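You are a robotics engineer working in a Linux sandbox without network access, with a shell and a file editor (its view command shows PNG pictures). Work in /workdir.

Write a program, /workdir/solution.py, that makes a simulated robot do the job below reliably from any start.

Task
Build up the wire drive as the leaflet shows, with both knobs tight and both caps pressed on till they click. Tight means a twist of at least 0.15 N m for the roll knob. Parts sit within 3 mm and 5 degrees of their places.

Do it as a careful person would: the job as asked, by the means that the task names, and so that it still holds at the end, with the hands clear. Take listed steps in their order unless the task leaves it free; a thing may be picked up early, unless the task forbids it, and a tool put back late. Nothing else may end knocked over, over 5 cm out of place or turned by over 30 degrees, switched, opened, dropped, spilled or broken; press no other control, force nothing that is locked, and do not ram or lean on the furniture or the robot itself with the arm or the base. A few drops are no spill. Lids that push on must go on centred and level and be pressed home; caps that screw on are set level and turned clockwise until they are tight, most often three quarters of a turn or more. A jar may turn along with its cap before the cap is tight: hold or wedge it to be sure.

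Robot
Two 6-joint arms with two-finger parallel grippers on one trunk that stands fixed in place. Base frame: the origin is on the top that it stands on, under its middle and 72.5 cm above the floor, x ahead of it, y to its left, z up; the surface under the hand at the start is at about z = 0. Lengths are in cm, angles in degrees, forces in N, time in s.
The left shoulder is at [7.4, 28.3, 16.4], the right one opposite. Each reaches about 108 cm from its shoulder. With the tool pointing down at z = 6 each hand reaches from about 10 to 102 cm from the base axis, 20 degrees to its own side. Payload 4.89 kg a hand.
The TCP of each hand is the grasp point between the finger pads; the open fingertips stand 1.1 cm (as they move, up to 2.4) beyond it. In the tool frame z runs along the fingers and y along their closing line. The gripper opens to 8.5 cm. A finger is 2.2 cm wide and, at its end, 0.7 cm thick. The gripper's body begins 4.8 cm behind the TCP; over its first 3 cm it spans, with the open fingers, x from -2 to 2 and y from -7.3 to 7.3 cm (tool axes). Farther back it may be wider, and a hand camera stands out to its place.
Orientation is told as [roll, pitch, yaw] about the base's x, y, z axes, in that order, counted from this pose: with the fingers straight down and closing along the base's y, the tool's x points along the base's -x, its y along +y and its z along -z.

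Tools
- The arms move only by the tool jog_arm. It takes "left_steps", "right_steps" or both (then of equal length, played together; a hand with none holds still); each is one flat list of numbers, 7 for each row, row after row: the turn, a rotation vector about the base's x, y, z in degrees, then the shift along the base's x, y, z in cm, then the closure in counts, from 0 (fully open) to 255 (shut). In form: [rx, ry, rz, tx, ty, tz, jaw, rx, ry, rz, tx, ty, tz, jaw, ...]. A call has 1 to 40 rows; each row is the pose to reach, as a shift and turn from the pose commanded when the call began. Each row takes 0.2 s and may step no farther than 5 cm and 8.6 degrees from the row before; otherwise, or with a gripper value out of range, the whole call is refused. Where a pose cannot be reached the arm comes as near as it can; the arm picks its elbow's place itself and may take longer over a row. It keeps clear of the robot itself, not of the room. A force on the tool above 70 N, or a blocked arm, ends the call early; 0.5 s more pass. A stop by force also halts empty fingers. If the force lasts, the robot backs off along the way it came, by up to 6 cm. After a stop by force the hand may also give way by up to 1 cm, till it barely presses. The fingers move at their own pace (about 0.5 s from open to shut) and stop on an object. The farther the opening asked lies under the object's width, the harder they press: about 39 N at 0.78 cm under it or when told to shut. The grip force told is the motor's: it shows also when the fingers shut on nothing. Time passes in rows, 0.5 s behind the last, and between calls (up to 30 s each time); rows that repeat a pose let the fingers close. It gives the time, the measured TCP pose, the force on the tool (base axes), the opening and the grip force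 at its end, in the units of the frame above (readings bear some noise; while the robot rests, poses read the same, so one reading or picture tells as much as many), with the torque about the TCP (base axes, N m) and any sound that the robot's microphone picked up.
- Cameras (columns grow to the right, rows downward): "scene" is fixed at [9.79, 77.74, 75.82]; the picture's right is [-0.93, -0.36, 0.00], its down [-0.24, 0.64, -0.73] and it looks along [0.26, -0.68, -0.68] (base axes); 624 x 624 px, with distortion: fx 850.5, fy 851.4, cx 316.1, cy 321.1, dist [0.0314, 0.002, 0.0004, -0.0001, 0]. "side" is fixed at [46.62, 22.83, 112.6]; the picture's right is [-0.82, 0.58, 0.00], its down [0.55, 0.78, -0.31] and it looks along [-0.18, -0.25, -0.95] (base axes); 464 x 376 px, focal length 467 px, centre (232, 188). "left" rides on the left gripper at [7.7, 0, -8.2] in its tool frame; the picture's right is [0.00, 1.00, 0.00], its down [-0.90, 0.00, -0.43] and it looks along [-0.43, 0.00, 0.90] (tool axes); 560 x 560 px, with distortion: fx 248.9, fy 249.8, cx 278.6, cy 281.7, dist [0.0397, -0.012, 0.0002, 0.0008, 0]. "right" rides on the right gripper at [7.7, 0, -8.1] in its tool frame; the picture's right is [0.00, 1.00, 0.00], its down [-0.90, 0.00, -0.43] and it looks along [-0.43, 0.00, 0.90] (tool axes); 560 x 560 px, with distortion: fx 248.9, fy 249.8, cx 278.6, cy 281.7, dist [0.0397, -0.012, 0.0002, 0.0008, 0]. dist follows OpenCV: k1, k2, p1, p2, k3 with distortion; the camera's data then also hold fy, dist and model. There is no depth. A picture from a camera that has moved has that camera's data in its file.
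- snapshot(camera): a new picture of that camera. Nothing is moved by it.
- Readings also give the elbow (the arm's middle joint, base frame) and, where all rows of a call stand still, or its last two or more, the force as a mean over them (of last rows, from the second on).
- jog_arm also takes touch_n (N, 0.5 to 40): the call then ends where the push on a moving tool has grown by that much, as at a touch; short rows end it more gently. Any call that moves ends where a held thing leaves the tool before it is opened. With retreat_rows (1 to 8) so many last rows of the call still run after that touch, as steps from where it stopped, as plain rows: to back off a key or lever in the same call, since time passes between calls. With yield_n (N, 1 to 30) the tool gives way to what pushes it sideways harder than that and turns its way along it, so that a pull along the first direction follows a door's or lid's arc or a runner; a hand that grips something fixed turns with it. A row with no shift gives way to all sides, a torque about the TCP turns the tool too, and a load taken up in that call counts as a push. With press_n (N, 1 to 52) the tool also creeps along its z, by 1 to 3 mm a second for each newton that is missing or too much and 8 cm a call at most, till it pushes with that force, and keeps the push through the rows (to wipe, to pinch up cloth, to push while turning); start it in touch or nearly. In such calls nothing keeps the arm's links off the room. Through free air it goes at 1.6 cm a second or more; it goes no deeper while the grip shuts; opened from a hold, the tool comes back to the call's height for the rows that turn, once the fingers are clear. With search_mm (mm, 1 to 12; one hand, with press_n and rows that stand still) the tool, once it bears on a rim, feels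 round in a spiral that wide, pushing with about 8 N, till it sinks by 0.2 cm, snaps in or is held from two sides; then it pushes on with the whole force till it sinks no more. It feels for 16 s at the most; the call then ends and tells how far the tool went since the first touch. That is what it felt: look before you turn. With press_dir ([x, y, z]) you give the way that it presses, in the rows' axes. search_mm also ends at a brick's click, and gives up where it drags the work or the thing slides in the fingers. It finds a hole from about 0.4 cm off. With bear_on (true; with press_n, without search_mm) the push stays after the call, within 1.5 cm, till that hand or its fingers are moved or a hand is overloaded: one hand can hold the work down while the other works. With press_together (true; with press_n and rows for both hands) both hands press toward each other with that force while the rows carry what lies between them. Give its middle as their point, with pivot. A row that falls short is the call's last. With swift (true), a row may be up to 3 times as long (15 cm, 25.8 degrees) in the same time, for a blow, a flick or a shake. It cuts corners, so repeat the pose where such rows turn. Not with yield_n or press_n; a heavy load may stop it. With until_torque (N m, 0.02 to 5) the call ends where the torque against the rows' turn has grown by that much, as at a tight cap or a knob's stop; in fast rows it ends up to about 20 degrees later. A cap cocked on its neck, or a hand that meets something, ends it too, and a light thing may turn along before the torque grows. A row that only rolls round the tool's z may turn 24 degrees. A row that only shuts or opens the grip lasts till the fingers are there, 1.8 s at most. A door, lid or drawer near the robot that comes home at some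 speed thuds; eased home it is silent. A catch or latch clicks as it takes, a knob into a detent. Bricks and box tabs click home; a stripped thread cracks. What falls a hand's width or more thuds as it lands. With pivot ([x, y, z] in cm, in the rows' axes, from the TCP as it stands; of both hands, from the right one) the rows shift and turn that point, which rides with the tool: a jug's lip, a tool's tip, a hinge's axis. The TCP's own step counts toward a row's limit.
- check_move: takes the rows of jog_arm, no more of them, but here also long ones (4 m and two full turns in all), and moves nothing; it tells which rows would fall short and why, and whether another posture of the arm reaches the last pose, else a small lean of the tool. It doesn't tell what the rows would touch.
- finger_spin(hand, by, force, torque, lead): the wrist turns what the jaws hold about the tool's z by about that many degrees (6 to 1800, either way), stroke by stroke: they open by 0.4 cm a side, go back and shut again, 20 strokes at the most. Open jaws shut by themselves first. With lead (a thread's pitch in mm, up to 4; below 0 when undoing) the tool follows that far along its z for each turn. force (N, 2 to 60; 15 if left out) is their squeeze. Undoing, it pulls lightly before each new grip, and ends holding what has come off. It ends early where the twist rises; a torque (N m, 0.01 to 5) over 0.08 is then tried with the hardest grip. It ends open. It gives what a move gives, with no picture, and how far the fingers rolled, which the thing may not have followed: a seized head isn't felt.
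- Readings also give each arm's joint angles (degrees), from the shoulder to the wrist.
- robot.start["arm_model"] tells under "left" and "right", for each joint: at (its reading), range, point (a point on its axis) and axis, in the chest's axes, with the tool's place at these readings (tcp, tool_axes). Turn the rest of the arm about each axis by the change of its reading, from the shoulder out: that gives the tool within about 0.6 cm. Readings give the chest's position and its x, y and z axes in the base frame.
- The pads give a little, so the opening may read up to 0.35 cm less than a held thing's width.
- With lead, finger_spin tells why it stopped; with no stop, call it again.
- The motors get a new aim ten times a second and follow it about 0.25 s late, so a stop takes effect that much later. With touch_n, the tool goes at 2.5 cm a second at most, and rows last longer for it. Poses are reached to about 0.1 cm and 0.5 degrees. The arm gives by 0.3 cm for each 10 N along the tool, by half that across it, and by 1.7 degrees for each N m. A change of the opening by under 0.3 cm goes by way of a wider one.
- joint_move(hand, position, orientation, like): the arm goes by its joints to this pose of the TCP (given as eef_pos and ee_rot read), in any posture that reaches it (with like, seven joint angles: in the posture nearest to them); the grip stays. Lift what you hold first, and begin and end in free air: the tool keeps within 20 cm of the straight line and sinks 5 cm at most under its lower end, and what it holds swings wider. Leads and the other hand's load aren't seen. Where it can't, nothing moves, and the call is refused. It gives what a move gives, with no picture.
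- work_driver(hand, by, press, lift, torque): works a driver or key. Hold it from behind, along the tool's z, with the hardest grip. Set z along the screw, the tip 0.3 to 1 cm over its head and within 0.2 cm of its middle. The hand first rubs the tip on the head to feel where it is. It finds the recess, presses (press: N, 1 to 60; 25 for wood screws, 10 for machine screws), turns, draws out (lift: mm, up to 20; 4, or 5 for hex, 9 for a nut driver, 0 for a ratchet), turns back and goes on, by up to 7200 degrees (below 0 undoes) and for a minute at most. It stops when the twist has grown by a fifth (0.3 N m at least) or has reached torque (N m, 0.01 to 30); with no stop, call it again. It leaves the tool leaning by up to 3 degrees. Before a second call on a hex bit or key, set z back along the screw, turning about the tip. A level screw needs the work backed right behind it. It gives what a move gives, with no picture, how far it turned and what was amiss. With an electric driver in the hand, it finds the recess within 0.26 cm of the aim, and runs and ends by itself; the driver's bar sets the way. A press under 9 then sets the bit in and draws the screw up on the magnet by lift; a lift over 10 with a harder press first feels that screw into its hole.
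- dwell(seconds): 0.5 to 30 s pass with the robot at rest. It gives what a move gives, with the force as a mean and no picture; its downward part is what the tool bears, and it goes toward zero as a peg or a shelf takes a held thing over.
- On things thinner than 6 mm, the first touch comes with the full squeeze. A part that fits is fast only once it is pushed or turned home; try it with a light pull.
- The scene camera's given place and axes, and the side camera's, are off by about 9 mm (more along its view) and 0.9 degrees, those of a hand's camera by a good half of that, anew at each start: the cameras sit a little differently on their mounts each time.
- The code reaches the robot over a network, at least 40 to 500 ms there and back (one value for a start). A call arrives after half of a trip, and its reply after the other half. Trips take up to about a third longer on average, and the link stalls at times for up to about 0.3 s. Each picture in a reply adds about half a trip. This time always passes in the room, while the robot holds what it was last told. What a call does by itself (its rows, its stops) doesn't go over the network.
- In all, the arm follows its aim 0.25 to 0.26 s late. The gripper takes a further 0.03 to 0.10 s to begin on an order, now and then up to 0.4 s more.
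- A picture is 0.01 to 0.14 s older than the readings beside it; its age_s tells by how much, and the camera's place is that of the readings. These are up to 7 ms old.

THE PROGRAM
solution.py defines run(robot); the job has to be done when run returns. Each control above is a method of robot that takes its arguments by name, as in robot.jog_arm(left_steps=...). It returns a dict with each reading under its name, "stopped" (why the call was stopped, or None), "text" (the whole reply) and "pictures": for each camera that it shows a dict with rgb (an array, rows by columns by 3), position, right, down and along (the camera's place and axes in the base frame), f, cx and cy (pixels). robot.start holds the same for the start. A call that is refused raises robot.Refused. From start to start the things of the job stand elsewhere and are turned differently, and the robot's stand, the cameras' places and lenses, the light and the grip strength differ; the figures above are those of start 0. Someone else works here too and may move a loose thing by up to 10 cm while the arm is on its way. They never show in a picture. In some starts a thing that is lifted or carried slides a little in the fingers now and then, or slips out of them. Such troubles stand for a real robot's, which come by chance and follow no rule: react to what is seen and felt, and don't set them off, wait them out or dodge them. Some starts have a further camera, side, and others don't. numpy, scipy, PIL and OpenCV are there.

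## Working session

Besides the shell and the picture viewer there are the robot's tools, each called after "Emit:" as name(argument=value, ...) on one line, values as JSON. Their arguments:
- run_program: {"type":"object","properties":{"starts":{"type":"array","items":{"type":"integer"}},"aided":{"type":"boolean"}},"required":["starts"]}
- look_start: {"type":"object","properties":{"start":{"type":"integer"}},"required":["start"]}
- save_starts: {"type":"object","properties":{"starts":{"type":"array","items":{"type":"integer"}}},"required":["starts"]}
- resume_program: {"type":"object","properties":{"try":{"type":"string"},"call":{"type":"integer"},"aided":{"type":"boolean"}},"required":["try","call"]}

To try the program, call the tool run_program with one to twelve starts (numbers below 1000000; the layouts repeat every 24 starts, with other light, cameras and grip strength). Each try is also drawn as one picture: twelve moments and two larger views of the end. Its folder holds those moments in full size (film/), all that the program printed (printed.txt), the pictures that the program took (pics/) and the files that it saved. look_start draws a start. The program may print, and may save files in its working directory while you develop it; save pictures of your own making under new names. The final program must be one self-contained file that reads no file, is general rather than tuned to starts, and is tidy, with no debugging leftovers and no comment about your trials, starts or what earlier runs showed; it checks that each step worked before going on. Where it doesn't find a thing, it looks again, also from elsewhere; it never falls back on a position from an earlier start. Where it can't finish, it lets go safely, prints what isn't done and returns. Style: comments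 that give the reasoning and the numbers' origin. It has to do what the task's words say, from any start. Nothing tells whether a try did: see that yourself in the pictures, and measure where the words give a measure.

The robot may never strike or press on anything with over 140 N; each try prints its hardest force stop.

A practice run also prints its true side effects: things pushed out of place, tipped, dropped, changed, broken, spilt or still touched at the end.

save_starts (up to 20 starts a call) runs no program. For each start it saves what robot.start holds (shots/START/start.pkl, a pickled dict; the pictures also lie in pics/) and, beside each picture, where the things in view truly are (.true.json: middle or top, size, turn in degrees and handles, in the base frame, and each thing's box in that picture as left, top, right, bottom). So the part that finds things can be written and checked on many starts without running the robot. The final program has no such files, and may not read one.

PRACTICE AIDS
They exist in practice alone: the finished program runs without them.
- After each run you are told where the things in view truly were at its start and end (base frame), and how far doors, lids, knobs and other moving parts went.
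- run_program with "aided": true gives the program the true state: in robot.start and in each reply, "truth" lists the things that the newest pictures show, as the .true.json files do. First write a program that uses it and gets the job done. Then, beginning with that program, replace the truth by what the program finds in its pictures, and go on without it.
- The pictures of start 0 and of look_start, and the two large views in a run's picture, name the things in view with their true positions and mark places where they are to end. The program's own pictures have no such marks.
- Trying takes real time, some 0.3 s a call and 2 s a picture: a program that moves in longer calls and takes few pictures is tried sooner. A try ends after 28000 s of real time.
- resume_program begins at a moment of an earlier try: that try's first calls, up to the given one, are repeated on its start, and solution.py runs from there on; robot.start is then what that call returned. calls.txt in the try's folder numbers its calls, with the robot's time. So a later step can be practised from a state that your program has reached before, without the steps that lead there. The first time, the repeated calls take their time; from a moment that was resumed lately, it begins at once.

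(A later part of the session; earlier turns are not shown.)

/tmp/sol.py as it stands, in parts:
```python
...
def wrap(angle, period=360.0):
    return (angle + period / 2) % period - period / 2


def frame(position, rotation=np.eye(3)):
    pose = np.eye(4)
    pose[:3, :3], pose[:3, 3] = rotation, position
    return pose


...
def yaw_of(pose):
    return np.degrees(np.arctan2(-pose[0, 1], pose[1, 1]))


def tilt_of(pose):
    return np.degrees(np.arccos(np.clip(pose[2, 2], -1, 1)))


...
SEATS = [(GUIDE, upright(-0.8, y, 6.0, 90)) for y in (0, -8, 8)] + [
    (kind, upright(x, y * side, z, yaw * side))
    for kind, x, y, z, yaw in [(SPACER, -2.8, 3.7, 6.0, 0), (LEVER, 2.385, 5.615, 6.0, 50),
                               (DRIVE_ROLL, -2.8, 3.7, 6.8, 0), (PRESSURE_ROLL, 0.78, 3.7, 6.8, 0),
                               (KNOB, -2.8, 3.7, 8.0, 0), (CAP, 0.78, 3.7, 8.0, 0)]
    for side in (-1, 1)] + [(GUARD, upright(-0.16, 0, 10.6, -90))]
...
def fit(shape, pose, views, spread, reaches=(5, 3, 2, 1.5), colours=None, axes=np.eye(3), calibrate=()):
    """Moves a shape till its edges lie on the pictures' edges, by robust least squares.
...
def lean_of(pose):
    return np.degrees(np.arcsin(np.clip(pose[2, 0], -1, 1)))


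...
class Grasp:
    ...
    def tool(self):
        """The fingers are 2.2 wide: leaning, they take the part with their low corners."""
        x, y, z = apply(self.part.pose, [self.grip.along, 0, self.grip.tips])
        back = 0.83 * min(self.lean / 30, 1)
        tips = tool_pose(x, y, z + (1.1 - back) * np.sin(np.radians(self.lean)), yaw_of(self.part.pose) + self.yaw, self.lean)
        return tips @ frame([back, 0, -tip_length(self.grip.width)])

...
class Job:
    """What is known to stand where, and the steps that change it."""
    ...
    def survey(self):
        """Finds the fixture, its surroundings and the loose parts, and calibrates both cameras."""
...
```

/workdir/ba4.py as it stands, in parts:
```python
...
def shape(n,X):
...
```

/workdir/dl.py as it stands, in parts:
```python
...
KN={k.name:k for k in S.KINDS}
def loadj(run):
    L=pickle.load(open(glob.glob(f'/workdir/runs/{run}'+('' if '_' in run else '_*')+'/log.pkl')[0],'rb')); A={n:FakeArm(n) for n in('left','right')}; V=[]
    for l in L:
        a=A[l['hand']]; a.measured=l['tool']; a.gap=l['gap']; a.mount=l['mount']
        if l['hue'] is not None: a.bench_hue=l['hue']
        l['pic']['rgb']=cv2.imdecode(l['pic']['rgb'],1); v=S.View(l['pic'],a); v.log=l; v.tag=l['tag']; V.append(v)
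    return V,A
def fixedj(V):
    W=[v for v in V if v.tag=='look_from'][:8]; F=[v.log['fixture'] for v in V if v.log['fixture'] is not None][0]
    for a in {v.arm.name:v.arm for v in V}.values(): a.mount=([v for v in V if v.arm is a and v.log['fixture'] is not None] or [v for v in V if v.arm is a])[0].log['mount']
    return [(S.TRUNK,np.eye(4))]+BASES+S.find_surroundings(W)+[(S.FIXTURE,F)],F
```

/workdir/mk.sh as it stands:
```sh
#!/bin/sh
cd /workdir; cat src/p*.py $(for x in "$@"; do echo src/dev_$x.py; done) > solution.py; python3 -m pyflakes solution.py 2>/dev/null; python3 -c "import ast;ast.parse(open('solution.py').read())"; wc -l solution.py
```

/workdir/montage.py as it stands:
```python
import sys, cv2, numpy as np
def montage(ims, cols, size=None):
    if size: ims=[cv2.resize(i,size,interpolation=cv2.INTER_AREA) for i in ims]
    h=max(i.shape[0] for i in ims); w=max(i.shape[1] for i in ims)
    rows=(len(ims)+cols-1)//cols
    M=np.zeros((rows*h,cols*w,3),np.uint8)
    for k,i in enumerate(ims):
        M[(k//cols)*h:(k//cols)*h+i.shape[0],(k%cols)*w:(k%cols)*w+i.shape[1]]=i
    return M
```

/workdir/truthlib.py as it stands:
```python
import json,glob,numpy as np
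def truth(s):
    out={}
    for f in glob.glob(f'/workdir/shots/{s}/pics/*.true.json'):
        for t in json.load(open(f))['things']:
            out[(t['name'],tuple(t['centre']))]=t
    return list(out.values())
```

View /workdir/v/a.png

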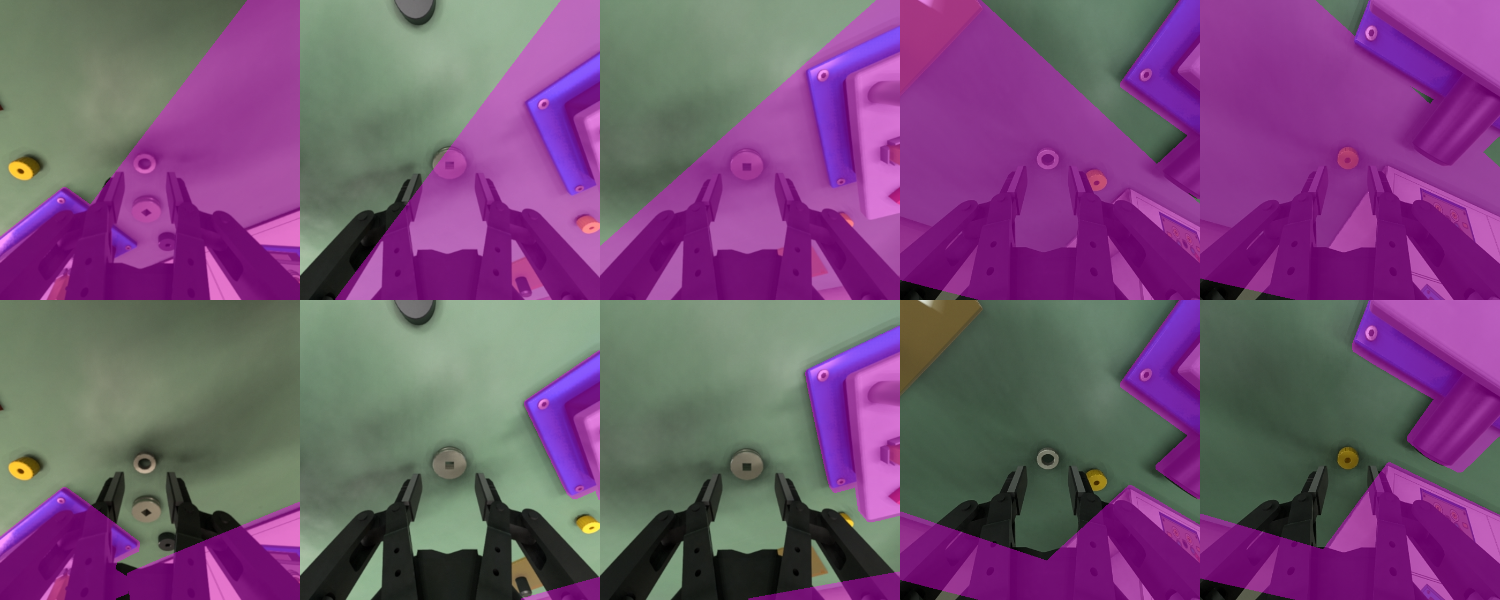

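```bash
cd /workdir; cat > t10.py <<'E'
from dl import *
R={}
for run in sys.argv[1:]:
    V,A=loadj(run); fx,F=fixedj(V); last=None
    g=[(v.log['call'],t['centre'][:2]) for v in V for t in v.log['truth'] or [] if t['name']=='drive guard']
    print(run,[ (a,b) for a,b in zip(g,g[1:]) if a[1]!=b[1]][:1])
    for i,v in enumerate(V):
        l=v.log
        if l['kind']:
            k=KN[l['kind']]; T=v.tool@l['hold']; ax=v.tool[:3,:3]
            if S.lean_of(v.tool)>5: continue
            P,s=S.fit(k.shape,T,[v],(.15,.03,0,0,0,2*(k.symmetry in(90,360) and k is not S.LEVER)),(4,3,2,1.5),axes=ax)
            P2,s2=S.fit(k.shape,T,[v],(.2,.03,.2,0,6,2*(k.symmetry in(90,360) and k is not S.LEVER)),(4,3,2,1.5),axes=ax)
            d=ax.T@(P[:3,3]-T[:3,3]); d2=ax.T@(P2[:3,3]-T[:3,3])
            R.setdefault((v.tag,k.name),[]).append((d[0],d[1],S.wrap(S.yaw_of(P)-S.yaw_of(T)),s,d2[0],d2[2],S.tilt_of(P2),s2))
        elif v.tag=='insert':
            k,seat=S.SEATS[l['step']]; T=F@seat
            P,s=S.fit(k.shape,T,[v],(.1,.1,0,0,0,1),(2,1.5))
            R.setdefault(('seated',k.name),[]).append((*(P[:2,3]-T[:2,3]),0,s))
for k in sorted(R):
    r=np.array(R[k]); print('%-7s%-14s'%k,len(r),'mean',r.mean(0),'sd',r.std(0)[[0,1,2]+([4,5,6] if r.shape[1]>4 else [])],'min sup %.2f'%r[:,3].min())
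E
python3 t10.py 014_start{0,1,2,16}
```

```text
014_start0 [((614, [52.1, -25.8]), (621, [56.0, -20.4]))]
014_start1 []
014_start2 []
014_start16 []
insert axle cap       2 mean [0.05 0.   0.   0.94 0.05 0.   0.51 0.94] sd [0.02 0.   0.   0.01 0.   0.13] min sup 0.91
insert drive guard    1 mean [ 0.01 -0.   -0.11  0.74  0.01 -0.02  0.3   0.77] sd [0. 0. 0. 0. 0. 0.] min sup 0.74
insert drive roll     5 mean [ 0.03 -0.    0.05  0.67  0.05 -0.02  1.51  0.72] sd [0.02 0.   0.08 0.02 0.02 0.71] min sup 0.60
insert pressure arm   6 mean [-0.   -0.    0.    0.77 -0.01  0.05  1.07  0.82] sd [0.02 0.01 0.   0.04 0.07 1.49] min sup 0.62
insert pressure roll  4 mean [-0.06 -0.01  0.    0.57 -0.06  0.04  2.25  0.73] sd [0.03 0.   0.   0.04 0.02 0.51] min sup 0.47
insert roll knob      4 mean [ 0.04 -0.    0.    0.56 -0.   -0.    1.16  0.6 ] sd [0.05 0.   0.   0.02 0.02 1.63] min sup 0.39
insert roll spacer    6 mean [-0.04 -0.    0.    0.67 -0.03 -0.    1.81  0.71] sd [0.01 0.   0.   0.01 0.02 0.81] min sup 0.64
insert wire guide     11 mean [0.03 0.   0.   0.85 0.02 0.01 0.95 0.92] sd [0.02 0.   0.   0.02 0.02 0.47] min sup 0.62
pick   axle cap       2 mean [ 0.04 -0.    0.    0.8   0.01  0.03  0.18  0.82] sd [0.   0.   0.   0.01 0.   0.03] min sup 0.77
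pick   drive guard    1 mean [ 0.01 -0.   -0.05  0.68  0.   -0.03  0.08  0.74] sd [0. 0. 0. 0. 0. 0.] min sup 0.68
pick   drive roll     5 mean [ 0.02 -0.    0.13  0.66  0.02  0.01  1.52  0.7 ] sd [0.02 0.   0.15 0.03 0.03 0.43] min sup 0.62
pick   pressure arm   6 mean [ 0.   -0.01  0.    0.8   0.02 -0.02  0.2   0.81] sd [0.02 0.01 0.   0.02 0.03 0.14] min sup 0.71
pick   pressure roll  4 mean [-0.03 -0.    0.    0.61 -0.06  0.04  1.28  0.68] sd [0.05 0.   0.   0.04 0.03 0.35] min sup 0.48
pick   roll knob      4 mean [ 0.04 -0.    0.    0.58 -0.    0.    1.21  0.59] sd [0.05 0.   0.   0.   0.02 0.94] min sup 0.45
pick   roll spacer    6 mean [-0.02 -0.    0.    0.63 -0.04  0.    1.62  0.72] sd [0.02 0.   0.   0.02 0.01 0.3 ] min sup 0.44
pick   wire guide     11 mean [ 0.02 -0.    0.    0.78 -0.    0.02  0.99  0.88] sd [0.02 0.   0.   0.02 0.04 0.38] min sup 0.60
seated axle cap       2 mean [-0.03  0.02  0.    0.72] sd [0.02 0.02 0.  ] min sup 0.70
seated drive guard    1 mean [-0.01  0.    0.    0.71] sd [0. 0. 0.] min sup 0.71
seated drive roll     4 mean [ 0.03 -0.01  0.    0.62] sd [0.04 0.01 0.  ] min sup 0.53
seated pressure arm   6 mean [-0.01 -0.    0.    0.84] sd [0.03 0.06 0.  ] min sup 0.77
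seated pressure roll  4 mean [0.03 0.02 0.   0.68] sd [0.03 0.05 0.  ] min sup 0.60
seated roll knob      3 mean [-0.03 -0.03  0.    0.67] sd [0.03 0.   0.  ] min sup 0.62
seated roll spacer    6 mean [-0.    0.01  0.    0.72] sd [0.04 0.04 0.  ] min sup 0.68
seated wire guide     11 mean [0.01 0.   0.   0.81] sd [0.03 0.03 0.  ] min sup 0.63
```

```bash
cd /workdir; cat > t11.py <<'E'
from dl import *
R={}; rng=np.random.default_rng(1)
def refit(k,T,v):
    ax=v.tool[:3,:3]; sp=(.4,.05,.4,1,12,6*(k in(S.DRIVE_ROLL,S.GUARD)))
    best=None
    for dx,dz,p in ((0,0,0),(.35,0,0),(-.35,0,0),(0,.35,0),(0,0,12),(0,0,-12)):
        T0=S.frame(T[:3,3]+ax@[dx,0,dz],S.Rotation.from_rotvec(ax[:,1]*np.radians(p)).as_matrix()@T[:3,:3])
        r=S.fit(k.shape,T0,[v],sp,(6,4,3,2,1.5,1.5),axes=ax)
        if best is None or r[1]>best[1]+.03: best=r
    return best
for run in sys.argv[1:]:
    V,A=loadj(run); fx,F=fixedj(V)
    for i,v in enumerate(V):
        l=v.log
        if l['kind'] and v.tag=='insert':
            k=KN[l['kind']]; T=v.tool@l['hold']; ax=v.tool[:3,:3]
            for j in range(4):
                d=np.array([rng.uniform(-.4,.4),0,rng.uniform(-.4,.4),0,np.radians(rng.uniform(-10,10)),0])
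                T0=S.frame(T[:3,3]+ax@d[:3],S.Rotation.from_rotvec(ax@d[3:]).as_matrix()@T[:3,:3])
                P,s=refit(k,T0,v); e=ax.T@(P[:3,3]-T[:3,3])
                R.setdefault(k.name,[]).append((e[0],e[2],S.tilt_of(P),S.wrap(S.yaw_of(P)-S.yaw_of(T)),s))
for k in sorted(R):
    r=np.array(R[k]); print('%-14s'%k,len(r),'med',np.median(r,0),'p90',np.percentile(abs(r[:,:4]),90,0),'max',abs(r[:,:4]).max(0),'min sup %.2f'%r[:,4].min())
E
python3 t11.py 014_start{0,1,2,16}
```

```text
axle cap       8 med [ 0.08 -0.02  4.21 -0.    0.94] p90 [0.16 0.11 7.14 0.16] max [0.23 0.15 8.1  0.23] min sup 0.82
drive guard    4 med [ 0.05 -0.01  0.65 -0.06  0.67] p90 [0.15 0.06 1.35 0.42] max [0.18 0.07 1.56 0.57] min sup 0.41
drive roll     20 med [ 0.05 -0.02  2.2   0.56  0.73] p90 [0.14 0.15 3.38 0.96] max [0.16 0.2  5.51 1.81] min sup 0.53
pressure arm   24 med [-0.02  0.03  0.49 -0.    0.82] p90 [0.12 0.19 3.65 0.02] max [0.15 0.25 4.6  0.04] min sup 0.76
pressure roll  16 med [-0.06  0.08  2.22  0.02  0.73] p90 [0.18 0.11 2.76 0.04] max [0.21 0.12 3.02 0.04] min sup 0.62
roll knob      16 med [-0.03  0.08  1.48 -0.01  0.66] p90 [0.4  0.6  3.94 0.09] max [0.71 0.69 7.17 0.13] min sup 0.44
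roll spacer    24 med [-0.08  0.08  2.45 -0.    0.7 ] p90 [0.21 0.2  3.95 0.04] max [0.22 0.43 4.26 0.06] min sup 0.47
wire guide     44 med [-0.01  0.05  1.38 -0.    0.95] p90 [0.16 0.3  3.1  0.02] max [ 0.45  0.47 49.26  0.32] min sup 0.50
```

```bash
cd /workdir; cat > src/dev_stop.py <<'E'
def _b(s): s.survey()
Job.build=_b
E
./mk.sh log stop
```

```text
1354 solution.py
```

Emit:
run_program(starts=[4,7,8,12,13,17,18,19,20,23], aided=true)

```text
start 4: the program ran to its end; ended at 73 s after 54 calls; force stops 0; side effects: none; picture: runs/015_start4/film.png
truly, at the start (base frame, cm): wire guide middle [9.1, 12.6, 1.2], turned 112.0 degrees; wire guide middle [44.8, 9.9, 1.2], turned 25.0 degrees; wire guide middle [13.3, -13.9, 1.2], turned -58.0 degrees; roll spacer middle [29.0, 8.8, 0.4], turned -105.0 degrees; drive roll middle [36.8, 22.1, 0.6], turned -102.0 degrees; pressure arm middle [35.0, 34.3, 1.5], turned -14.0 degrees; pressure roll middle [36.7, 14.9, 0.6], turned 104.0 degrees; roll spacer middle [29.5, -31.3, 0.4], turned -14.0 degrees; drive roll middle [48.0, -16.0, 0.6], turned -142.0 degrees; pressure arm middle [17.9, -24.8, 1.5], turned 113.0 degrees; pressure roll middle [12.5, -0.9, 0.6], turned 150.0 degrees; drive guard middle [52.8, -29.2, 1.4], turned 3.0 degrees; roll knob middle [48.5, 5.7, 0.8], turned 61.0 degrees; axle cap middle [21.6, 8.1, 0.7], turned -70.0 degrees; roll knob middle [50.6, -5.0, 0.8], turned 164.0 degrees; axle cap middle [25.4, 1.0, 0.7], turned 55.0 degrees
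truly, at the end (base frame, cm): wire guide middle [9.1, 12.6, 1.2], turned 112.0 degrees; wire guide middle [44.8, 9.9, 1.2], turned 25.0 degrees; wire guide middle [13.3, -13.9, 1.2], turned -58.0 degrees; roll spacer middle [29.0, 8.8, 0.4], turned -105.0 degrees; drive roll middle [36.8, 22.1, 0.6], turned -102.0 degrees; pressure arm middle [35.0, 34.3, 1.5], turned -14.0 degrees; pressure roll middle [36.7, 14.9, 0.6], turned 104.0 degrees; roll spacer middle [29.5, -31.3, 0.4], turned -14.0 degrees; drive roll middle [48.0, -16.0, 0.6], turned -142.0 degrees; pressure arm middle [17.9, -24.8, 1.5], turned 113.0 degrees; pressure roll middle [12.5, -0.9, 0.6], turned 150.0 degrees; drive guard middle [52.8, -29.2, 1.4], turned 3.0 degrees; roll knob middle [48.5, 5.7, 0.8], turned 61.0 degrees; axle cap middle [21.6, 8.1, 0.7], turned -70.0 degrees; roll knob middle [50.6, -5.0, 0.8], turned 164.0 degrees; axle cap middle [25.4, 1.0, 0.7], turned 55.0 degrees
seated 0 t 73.1 calls 54

start 7: the program ran to its end; ended at 74 s after 54 calls; force stops 0; side effects: none; picture: runs/015_start7/film.png
truly, at the start (base frame, cm): wire guide middle [11.5, -22.9, 1.2], turned -98.0 degrees; wire guide middle [27.3, -24.4, 1.2], turned 108.0 degrees; wire guide middle [32.5, 21.1, 1.2], turned -86.0 degrees; roll spacer middle [37.1, 31.3, 0.4], turned -43.0 degrees; drive roll middle [19.6, 30.1, 0.6], turned 19.0 degrees; pressure arm middle [28.3, 27.5, 1.5], turned -171.0 degrees; pressure roll middle [42.4, 38.6, 0.6], turned 16.0 degrees; roll spacer middle [24.2, 17.4, 0.4], turned 61.0 degrees; drive roll middle [15.6, 12.6, 0.6], turned 21.0 degrees; pressure arm middle [30.3, -14.5, 1.5], turned -74.0 degrees; pressure roll middle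 [20.2, 2.1, 0.6], turned -35.0 degrees; drive guard middle [51.7, -9.3, 1.4], turned 81.0 degrees; roll knob middle [32.2, 36.5, 0.8], turned 50.0 degrees; axle cap middle [8.7, 17.1, 0.7], turned -87.0 degrees; roll knob middle [16.9, -12.8, 0.8], turned -5.0 degrees; axle cap middle [20.3, -32.6, 0.7], turned -125.0 degrees
truly, at the end (base frame, cm): wire guide middle [11.5, -22.9, 1.2], turned -98.0 degrees; wire guide middle [27.3, -24.4, 1.2], turned 108.0 degrees; wire guide middle [32.5, 21.1, 1.2], turned -86.0 degrees; roll spacer middle [37.1, 31.3, 0.4], turned -43.0 degrees; drive roll middle [19.6, 30.1, 0.6], turned 19.0 degrees; pressure arm middle [28.3, 27.5, 1.5], turned -171.0 degrees; pressure roll middle [42.4, 38.6, 0.6], turned 16.0 degrees; roll spacer middle [24.2, 17.4, 0.4], turned 61.0 degrees; drive roll middle [15.6, 12.6, 0.6], turned 21.0 degrees; pressure arm middle [30.3, -14.5, 1.5], turned -74.0 degrees; pressure roll middle [20.2, 2.1, 0.6], turned -35.0 degrees; drive guard middle [51.7, -9.3, 1.4], turned 81.0 degrees; roll knob middle [32.2, 36.5, 0.8], turned 50.0 degrees; axle cap middle [8.7, 17.1, 0.7], turned -87.0 degrees; roll knob middle [16.9, -12.8, 0.8], turned -5.0 degrees; axle cap middle [20.3, -32.6, 0.7], turned -125.0 degrees
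seated 0 t 73.5 calls 54

start 8: the program ran to its end; ended at 78 s after 54 calls; force stops 0; side effects: none; picture: runs/015_start8/film.png
truly, at the start (base frame, cm): wire guide middle [2.8, 16.4, 1.2], turned -97.0 degrees; wire guide middle [13.8, 6.4, 1.2], turned -177.0 degrees; wire guide middle [29.9, -10.9, 1.2], turned 30.0 degrees; roll spacer middle [32.8, 41.8, 0.4], turned 118.0 degrees; drive roll middle [31.5, 20.9, 0.6], turned -26.0 degrees; pressure arm middle [8.5, 23.6, 1.5], turned 56.0 degrees; pressure roll middle [40.2, 38.9, 0.6], turned 134.0 degrees; roll spacer middle [47.2, 0.4, 0.4], turned -15.0 degrees; drive roll middle [21.3, -7.9, 0.6], turned -172.0 degrees; pressure arm middle [36.5, -29.9, 1.5], turned 77.0 degrees; pressure roll middle [15.4, 13.0, 0.6], turned -96.0 degrees; drive guard middle [59.3, -15.4, 1.4], turned 162.0 degrees; roll knob middle [23.1, 24.8, 0.8], turned 144.0 degrees; axle cap middle [30.6, 31.9, 0.7], turned 68.0 degrees; roll knob middle [39.8, -14.5, 0.8], turned -17.0 degrees; axle cap middle [39.0, -10.2, 0.7], turned 27.0 degrees
truly, at the end (base frame, cm): wire guide middle [2.8, 16.4, 1.2], turned -97.0 degrees; wire guide middle [13.8, 6.4, 1.2], turned -177.0 degrees; wire guide middle [29.9, -10.9, 1.2], turned 30.0 degrees; roll spacer middle [32.8, 41.8, 0.4], turned 118.0 degrees; drive roll middle [31.5, 20.9, 0.6], turned -26.0 degrees; pressure arm middle [8.5, 23.6, 1.5], turned 56.0 degrees; pressure roll middle [40.2, 38.9, 0.6], turned 134.0 degrees; roll spacer middle [47.2, 0.4, 0.4], turned -15.0 degrees; drive roll middle [21.3, -7.9, 0.6], turned -172.0 degrees; pressure arm middle [36.5, -29.9, 1.5], turned 77.0 degrees; pressure roll middle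 [15.4, 13.0, 0.6], turned -96.0 degrees; drive guard middle [59.3, -15.4, 1.4], turned 162.0 degrees; roll knob middle [23.1, 24.8, 0.8], turned 144.0 degrees; axle cap middle [30.6, 31.9, 0.7], turned 68.0 degrees; roll knob middle [39.8, -14.5, 0.8], turned -17.0 degrees; axle cap middle [39.0, -10.2, 0.7], turned 27.0 degrees
seated 0 t 77.3 calls 54

start 12: the program ran to its end; ended at 77 s after 54 calls; force stops 0; side effects: none; picture: runs/015_start12/film.png
truly, at the start (base frame, cm): wire guide middle [46.1, 8.7, 1.2], turned 97.0 degrees; wire guide middle [16.5, 21.1, 1.2], turned 152.0 degrees; wire guide middle [19.3, -9.8, 1.2], turned -99.0 degrees; roll spacer middle [30.1, -31.9, 0.4], turned 54.0 degrees; drive roll middle [39.9, 20.1, 0.6], turned 56.0 degrees; pressure arm middle [13.9, -2.3, 1.5], turned 65.0 degrees; pressure roll middle [35.7, 9.7, 0.6], turned -54.0 degrees; roll spacer middle [8.3, -24.8, 0.4], turned -82.0 degrees; drive roll middle [24.7, -42.7, 0.6], turned 36.0 degrees; pressure arm middle [37.9, -46.4, 1.5], turned -139.0 degrees; pressure roll middle [46.6, -30.0, 0.6], turned 88.0 degrees; drive guard middle [57.8, -46.7, 1.4], turned -151.0 degrees; roll knob middle [41.5, 1.1, 0.8], turned 19.0 degrees; axle cap middle [23.8, 1.7, 0.7], turned -12.0 degrees; roll knob middle [31.9, -40.0, 0.8], turned 26.0 degrees; axle cap middle [24.3, -31.1, 0.7], turned 67.0 degrees
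truly, at the end (base frame, cm): wire guide middle [46.1, 8.7, 1.2], turned 97.0 degrees; wire guide middle [16.5, 21.1, 1.2], turned 152.0 degrees; wire guide middle [19.3, -9.8, 1.2], turned -99.0 degrees; roll spacer middle [30.1, -31.9, 0.4], turned 54.0 degrees; drive roll middle [39.9, 20.1, 0.6], turned 56.0 degrees; pressure arm middle [13.9, -2.3, 1.5], turned 65.0 degrees; pressure roll middle [35.7, 9.7, 0.6], turned -54.0 degrees; roll spacer middle [8.3, -24.8, 0.4], turned -82.0 degrees; drive roll middle [24.7, -42.7, 0.6], turned 36.0 degrees; pressure arm middle [37.9, -46.4, 1.5], turned -139.0 degrees; pressure roll middle [46.6, -30.0, 0.6], turned 88.0 degrees; drive guard middle [57.8, -46.7, 1.4], turned -151.0 degrees; roll knob middle [41.5, 1.1, 0.8], turned 19.0 degrees; axle cap middle [23.8, 1.7, 0.7], turned -12.0 degrees; roll knob middle [31.9, -40.0, 0.8], turned 26.0 degrees; axle cap middle [24.3, -31.1, 0.7], turned 67.0 degrees
seated 0 t 76.5 calls 54

start 13: the program ran to its end; ended at 89 s after 54 calls; force stops 0; side effects: none; picture: runs/015_start13/film.png
truly, at the start (base frame, cm): wire guide middle [4.6, -12.4, 1.2], turned -82.0 degrees; wire guide middle [3.9, 11.2, 1.2], turned -27.0 degrees; wire guide middle [19.8, -3.9, 1.2], turned -108.0 degrees; roll spacer middle [21.3, 10.3, 0.4], turned 107.0 degrees; drive roll middle [47.0, 2.0, 0.6], turned 6.0 degrees; pressure arm middle [40.4, 26.3, 1.5], turned 35.0 degrees; pressure roll middle [36.7, 12.7, 0.6], turned -18.0 degrees; roll spacer middle [45.3, -18.9, 0.4], turned 28.0 degrees; drive roll middle [25.6, -42.0, 0.6], turned 18.0 degrees; pressure arm middle [22.7, -10.7, 1.5], turned 109.0 degrees; pressure roll middle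 [38.7, -27.4, 0.6], turned -55.0 degrees; drive guard middle [55.1, -34.2, 1.4], turned 60.0 degrees; roll knob middle [39.3, 20.2, 0.8], turned -50.0 degrees; axle cap middle [28.6, 7.5, 0.7], turned 132.0 degrees; roll knob middle [36.0, -21.5, 0.8], turned -33.0 degrees; axle cap middle [32.8, -27.7, 0.7], turned 19.0 degrees
truly, at the end (base frame, cm): wire guide middle [4.6, -12.4, 1.2], turned -82.0 degrees; wire guide middle [3.9, 11.2, 1.2], turned -27.0 degrees; wire guide middle [19.8, -3.9, 1.2], turned -108.0 degrees; roll spacer middle [21.3, 10.3, 0.4], turned 107.0 degrees; drive roll middle [47.0, 2.0, 0.6], turned 6.0 degrees; pressure arm middle [40.4, 26.3, 1.5], turned 35.0 degrees; pressure roll middle [36.7, 12.7, 0.6], turned -18.0 degrees; roll spacer middle [45.3, -18.9, 0.4], turned 28.0 degrees; drive roll middle [25.6, -42.0, 0.6], turned 18.0 degrees; pressure arm middle [22.7, -10.7, 1.5], turned 109.0 degrees; pressure roll middle [38.7, -27.4, 0.6], turned -55.0 degrees; drive guard middle [55.1, -34.2, 1.4], turned 60.0 degrees; roll knob middle [39.3, 20.2, 0.8], turned -50.0 degrees; axle cap middle [28.6, 7.5, 0.7], turned 132.0 degrees; roll knob middle [36.0, -21.5, 0.8], turned -33.0 degrees; axle cap middle [32.8, -27.7, 0.7], turned 19.0 degrees
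seated 0 t 88.3 calls 54

start 17: the program ran to its end; ended at 72 s after 54 calls; force stops 0; side effects: none; picture: runs/015_start17/film.png
truly, at the start (base frame, cm): wire guide middle [23.7, 8.0, 1.2], turned 162.0 degrees; wire guide middle [10.6, 24.2, 1.2], turned 31.0 degrees; wire guide middle [39.3, -9.6, 1.2], turned -167.0 degrees; roll spacer middle [46.2, 23.4, 0.4], turned 171.0 degrees; drive roll middle [26.2, 37.5, 0.6], turned 178.0 degrees; pressure arm middle [42.9, 36.7, 1.5], turned -8.0 degrees; pressure roll middle [32.2, 22.3, 0.6], turned -173.0 degrees; roll spacer middle [37.3, -20.5, 0.4], turned 18.0 degrees; drive roll middle [8.0, -9.6, 0.6], turned 69.0 degrees; pressure arm middle [16.2, -12.6, 1.5], turned 70.0 degrees; pressure roll middle [50.3, -25.9, 0.6], turned -13.0 degrees; drive guard middle [54.7, -9.1, 1.4], turned 59.0 degrees; roll knob middle [14.7, 15.8, 0.8], turned 20.0 degrees; axle cap middle [19.2, 18.8, 0.7], turned -59.0 degrees; roll knob middle [22.5, -5.7, 0.8], turned -37.0 degrees; axle cap middle [19.9, -31.8, 0.7], turned 118.0 degrees
truly, at the end (base frame, cm): wire guide middle [23.7, 8.0, 1.2], turned 162.0 degrees; wire guide middle [10.6, 24.2, 1.2], turned 31.0 degrees; wire guide middle [39.3, -9.6, 1.2], turned -167.0 degrees; roll spacer middle [46.2, 23.4, 0.4], turned 171.0 degrees; drive roll middle [26.2, 37.5, 0.6], turned 178.0 degrees; pressure arm middle [42.9, 36.7, 1.5], turned -8.0 degrees; pressure roll middle [32.2, 22.3, 0.6], turned -173.0 degrees; roll spacer middle [37.3, -20.5, 0.4], turned 18.0 degrees; drive roll middle [8.0, -9.6, 0.6], turned 69.0 degrees; pressure arm middle [16.2, -12.6, 1.5], turned 70.0 degrees; pressure roll middle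 [50.3, -25.9, 0.6], turned -13.0 degrees; drive guard middle [54.7, -9.1, 1.4], turned 59.0 degrees; roll knob middle [14.7, 15.8, 0.8], turned 20.0 degrees; axle cap middle [19.2, 18.8, 0.7], turned -59.0 degrees; roll knob middle [22.5, -5.7, 0.8], turned -37.0 degrees; axle cap middle [19.9, -31.8, 0.7], turned 118.0 degrees
seated 0 t 71.8 calls 54

start 18: the program ran to its end; ended at 71 s after 54 calls; force stops 0; side effects: none; picture: runs/015_start18/film.png
truly, at the start (base frame, cm): wire guide middle [29.4, 25.9, 1.2], turned -13.0 degrees; wire guide middle [10.1, -9.3, 1.2], turned -29.0 degrees; wire guide middle [32.4, 14.1, 1.2], turned 3.0 degrees; roll spacer middle [23.6, 15.8, 0.4], turned -46.0 degrees; drive roll middle [21.8, -16.3, 0.6], turned -33.0 degrees; pressure arm middle [17.7, 13.3, 1.5], turned -64.0 degrees; pressure roll middle [37.2, 22.8, 0.6], turned -137.0 degrees; roll spacer middle [28.4, -34.6, 0.4], turned -142.0 degrees; drive roll middle [31.7, -20.5, 0.6], turned 161.0 degrees; pressure arm middle [20.0, -26.2, 1.5], turned -147.0 degrees; pressure roll middle [44.4, -4.1, 0.6], turned -122.0 degrees; drive guard middle [48.0, -21.9, 1.4], turned -159.0 degrees; roll knob middle [22.2, 27.8, 0.8], turned 9.0 degrees; axle cap middle [30.3, 29.2, 0.7], turned 90.0 degrees; roll knob middle [18.2, -0.1, 0.8], turned -43.0 degrees; axle cap middle [9.9, -13.9, 0.7], turned 145.0 degrees
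truly, at the end (base frame, cm): wire guide middle [29.4, 25.9, 1.2], turned -13.0 degrees; wire guide middle [10.1, -9.3, 1.2], turned -29.0 degrees; wire guide middle [32.4, 14.1, 1.2], turned 3.0 degrees; roll spacer middle [23.6, 15.8, 0.4], turned -46.0 degrees; drive roll middle [21.8, -16.3, 0.6], turned -33.0 degrees; pressure arm middle [17.7, 13.3, 1.5], turned -64.0 degrees; pressure roll middle [37.2, 22.8, 0.6], turned -137.0 degrees; roll spacer middle [28.4, -34.6, 0.4], turned -142.0 degrees; drive roll middle [31.7, -20.5, 0.6], turned 161.0 degrees; pressure arm middle [20.0, -26.2, 1.5], turned -147.0 degrees; pressure roll middle [44.4, -4.1, 0.6], turned -122.0 degrees; drive guard middle [48.0, -21.9, 1.4], turned -159.0 degrees; roll knob middle [22.2, 27.8, 0.8], turned 9.0 degrees; axle cap middle [30.3, 29.2, 0.7], turned 90.0 degrees; roll knob middle [18.2, -0.1, 0.8], turned -43.0 degrees; axle cap middle [9.9, -13.9, 0.7], turned 145.0 degrees
seated 0 t 70.5 calls 54

start 19: the program ran to its end; ended at 69 s after 54 calls; force stops 0; side effects: none; picture: runs/015_start19/film.png
truly, at the start (base frame, cm): wire guide middle [47.3, 8.2, 1.2], turned -123.0 degrees; wire guide middle [29.0, 10.2, 1.2], turned 115.0 degrees; wire guide middle [36.9, -20.7, 1.2], turned -78.0 degrees; roll spacer middle [25.8, -11.2, 0.4], turned -171.0 degrees; drive roll middle [20.5, 15.2, 0.6], turned -98.0 degrees; pressure arm middle [46.5, 18.2, 1.5], turned 86.0 degrees; pressure roll middle [12.8, -6.4, 0.6], turned 55.0 degrees; roll spacer middle [29.1, -24.8, 0.4], turned -74.0 degrees; drive roll middle [13.8, -20.7, 0.6], turned -160.0 degrees; pressure arm middle [21.5, -22.6, 1.5], turned -57.0 degrees; pressure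 roll middle [33.7, -32.0, 0.6], turned 141.0 degrees; drive guard middle [56.2, -21.8, 1.4], turned -46.0 degrees; roll knob middle [39.7, 17.9, 0.8], turned -179.0 degrees; axle cap middle [34.4, 18.6, 0.7], turned 151.0 degrees; roll knob middle [24.4, 8.1, 0.8], turned 89.0 degrees; axle cap middle [21.6, -2.2, 0.7], turned 84.0 degrees
truly, at the end (base frame, cm): wire guide middle [47.3, 8.2, 1.2], turned -123.0 degrees; wire guide middle [29.0, 10.2, 1.2], turned 115.0 degrees; wire guide middle [36.9, -20.7, 1.2], turned -78.0 degrees; roll spacer middle [25.8, -11.2, 0.4], turned -171.0 degrees; drive roll middle [20.5, 15.2, 0.6], turned -98.0 degrees; pressure arm middle [46.5, 18.2, 1.5], turned 86.0 degrees; pressure roll middle [12.8, -6.4, 0.6], turned 55.0 degrees; roll spacer middle [29.1, -24.8, 0.4], turned -74.0 degrees; drive roll middle [13.8, -20.7, 0.6], turned -160.0 degrees; pressure arm middle [21.5, -22.6, 1.5], turned -57.0 degrees; pressure roll middle [33.7, -32.0, 0.6], turned 141.0 degrees; drive guard middle [56.2, -21.8, 1.4], turned -46.0 degrees; roll knob middle [39.7, 17.9, 0.8], turned -179.0 degrees; axle cap middle [34.4, 18.6, 0.7], turned 151.0 degrees; roll knob middle [24.4, 8.1, 0.8], turned 89.0 degrees; axle cap middle [21.6, -2.2, 0.7], turned 84.0 degrees
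seated 0 t 69.0 calls 54

start 20: the program ran to its end; ended at 85 s after 54 calls; force stops 0; side effects: none; picture: runs/015_start20/film.png
truly, at the start (base frame, cm): wire guide middle [21.6, -10.8, 1.2], turned -119.0 degrees; wire guide middle [36.6, 1.7, 1.2], turned -61.0 degrees; wire guide middle [27.2, -2.7, 1.2], turned 150.0 degrees; roll spacer middle [29.7, 3.8, 0.4], turned 59.0 degrees; drive roll middle [13.8, -9.5, 0.6], turned -38.0 degrees; pressure arm middle [14.8, 1.3, 1.5], turned -152.0 degrees; pressure roll middle [35.2, 12.8, 0.6], turned -99.0 degrees; roll spacer middle [21.1, -29.6, 0.4], turned 1.0 degrees; drive roll middle [52.3, -20.7, 0.6], turned 140.0 degrees; pressure arm middle [37.8, -39.9, 1.5], turned -174.0 degrees; pressure roll middle [18.8, -37.6, 0.6], turned -132.0 degrees; drive guard middle [57.9, -47.1, 1.4], turned -92.0 degrees; roll knob middle [35.8, -3.3, 0.8], turned 25.0 degrees; axle cap middle [25.9, 10.9, 0.7], turned -162.0 degrees; roll knob middle [45.9, -42.6, 0.8], turned -1.0 degrees; axle cap middle [24.1, -25.6, 0.7], turned 106.0 degrees
truly, at the end (base frame, cm): wire guide middle [21.6, -10.8, 1.2], turned -119.0 degrees; wire guide middle [36.6, 1.7, 1.2], turned -61.0 degrees; wire guide middle [27.2, -2.7, 1.2], turned 150.0 degrees; roll spacer middle [29.7, 3.8, 0.4], turned 59.0 degrees; drive roll middle [13.8, -9.5, 0.6], turned -38.0 degrees; pressure arm middle [14.8, 1.3, 1.5], turned -152.0 degrees; pressure roll middle [35.2, 12.8, 0.6], turned -99.0 degrees; roll spacer middle [21.1, -29.6, 0.4], turned 1.0 degrees; drive roll middle [52.3, -20.7, 0.6], turned 140.0 degrees; pressure arm middle [37.8, -39.9, 1.5], turned -174.0 degrees; pressure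 roll middle [18.8, -37.6, 0.6], turned -132.0 degrees; drive guard middle [57.9, -47.1, 1.4], turned -92.0 degrees; roll knob middle [35.8, -3.3, 0.8], turned 25.0 degrees; axle cap middle [25.9, 10.9, 0.7], turned -162.0 degrees; roll knob middle [45.9, -42.6, 0.8], turned -1.0 degrees; axle cap middle [24.1, -25.6, 0.7], turned 106.0 degrees
seated 0 t 84.1 calls 54

start 23: the program ran to its end; ended at 86 s after 54 calls; force stops 0; side effects: none; picture: runs/015_start23/film.png
truly, at the start (base frame, cm): wire guide middle [30.4, 17.1, 1.2], turned -21.0 degrees; wire guide middle [38.1, -30.8, 1.2], turned -173.0 degrees; wire guide middle [43.5, 13.0, 1.2], turned 125.0 degrees; roll spacer middle [21.8, 8.5, 0.4], turned -179.0 degrees; drive roll middle [24.7, 14.7, 0.6], turned -86.0 degrees; pressure arm middle [21.3, 0.5, 1.5], turned 166.0 degrees; pressure roll middle [16.1, 23.8, 0.6], turned -123.0 degrees; roll spacer middle [28.9, -33.4, 0.4], turned 167.0 degrees; drive roll middle [46.7, 2.7, 0.6], turned -44.0 degrees; pressure arm middle [26.1, -21.4, 1.5], turned -153.0 degrees; pressure roll middle [22.8, -11.8, 0.6], turned -165.0 degrees; drive guard middle [54.6, -24.4, 1.4], turned -6.0 degrees; roll knob middle [47.7, 11.5, 0.8], turned -102.0 degrees; axle cap middle [27.8, 8.8, 0.7], turned -136.0 degrees; roll knob middle [15.8, -9.4, 0.8], turned -96.0 degrees; axle cap middle [23.7, -33.5, 0.7], turned 117.0 degrees
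truly, at the end (base frame, cm): wire guide middle [30.4, 17.1, 1.2], turned -21.0 degrees; wire guide middle [38.1, -30.8, 1.2], turned -173.0 degrees; wire guide middle [43.5, 13.0, 1.2], turned 125.0 degrees; roll spacer middle [21.8, 8.5, 0.4], turned -179.0 degrees; drive roll middle [24.7, 14.7, 0.6], turned -86.0 degrees; pressure arm middle [21.3, 0.5, 1.5], turned 166.0 degrees; pressure roll middle [16.1, 23.8, 0.6], turned -123.0 degrees; roll spacer middle [28.9, -33.4, 0.4], turned 167.0 degrees; drive roll middle [46.7, 2.7, 0.6], turned -44.0 degrees; pressure arm middle [26.1, -21.4, 1.5], turned -153.0 degrees; pressure roll middle [22.8, -11.8, 0.6], turned -165.0 degrees; drive guard middle [54.6, -24.4, 1.4], turned -6.0 degrees; roll knob middle [47.7, 11.5, 0.8], turned -102.0 degrees; axle cap middle [27.8, 8.8, 0.7], turned -136.0 degrees; roll knob middle [15.8, -9.4, 0.8], turned -96.0 degrees; axle cap middle [23.7, -33.5, 0.7], turned 117.0 degrees
seated 0 t 85.3 calls 54
```

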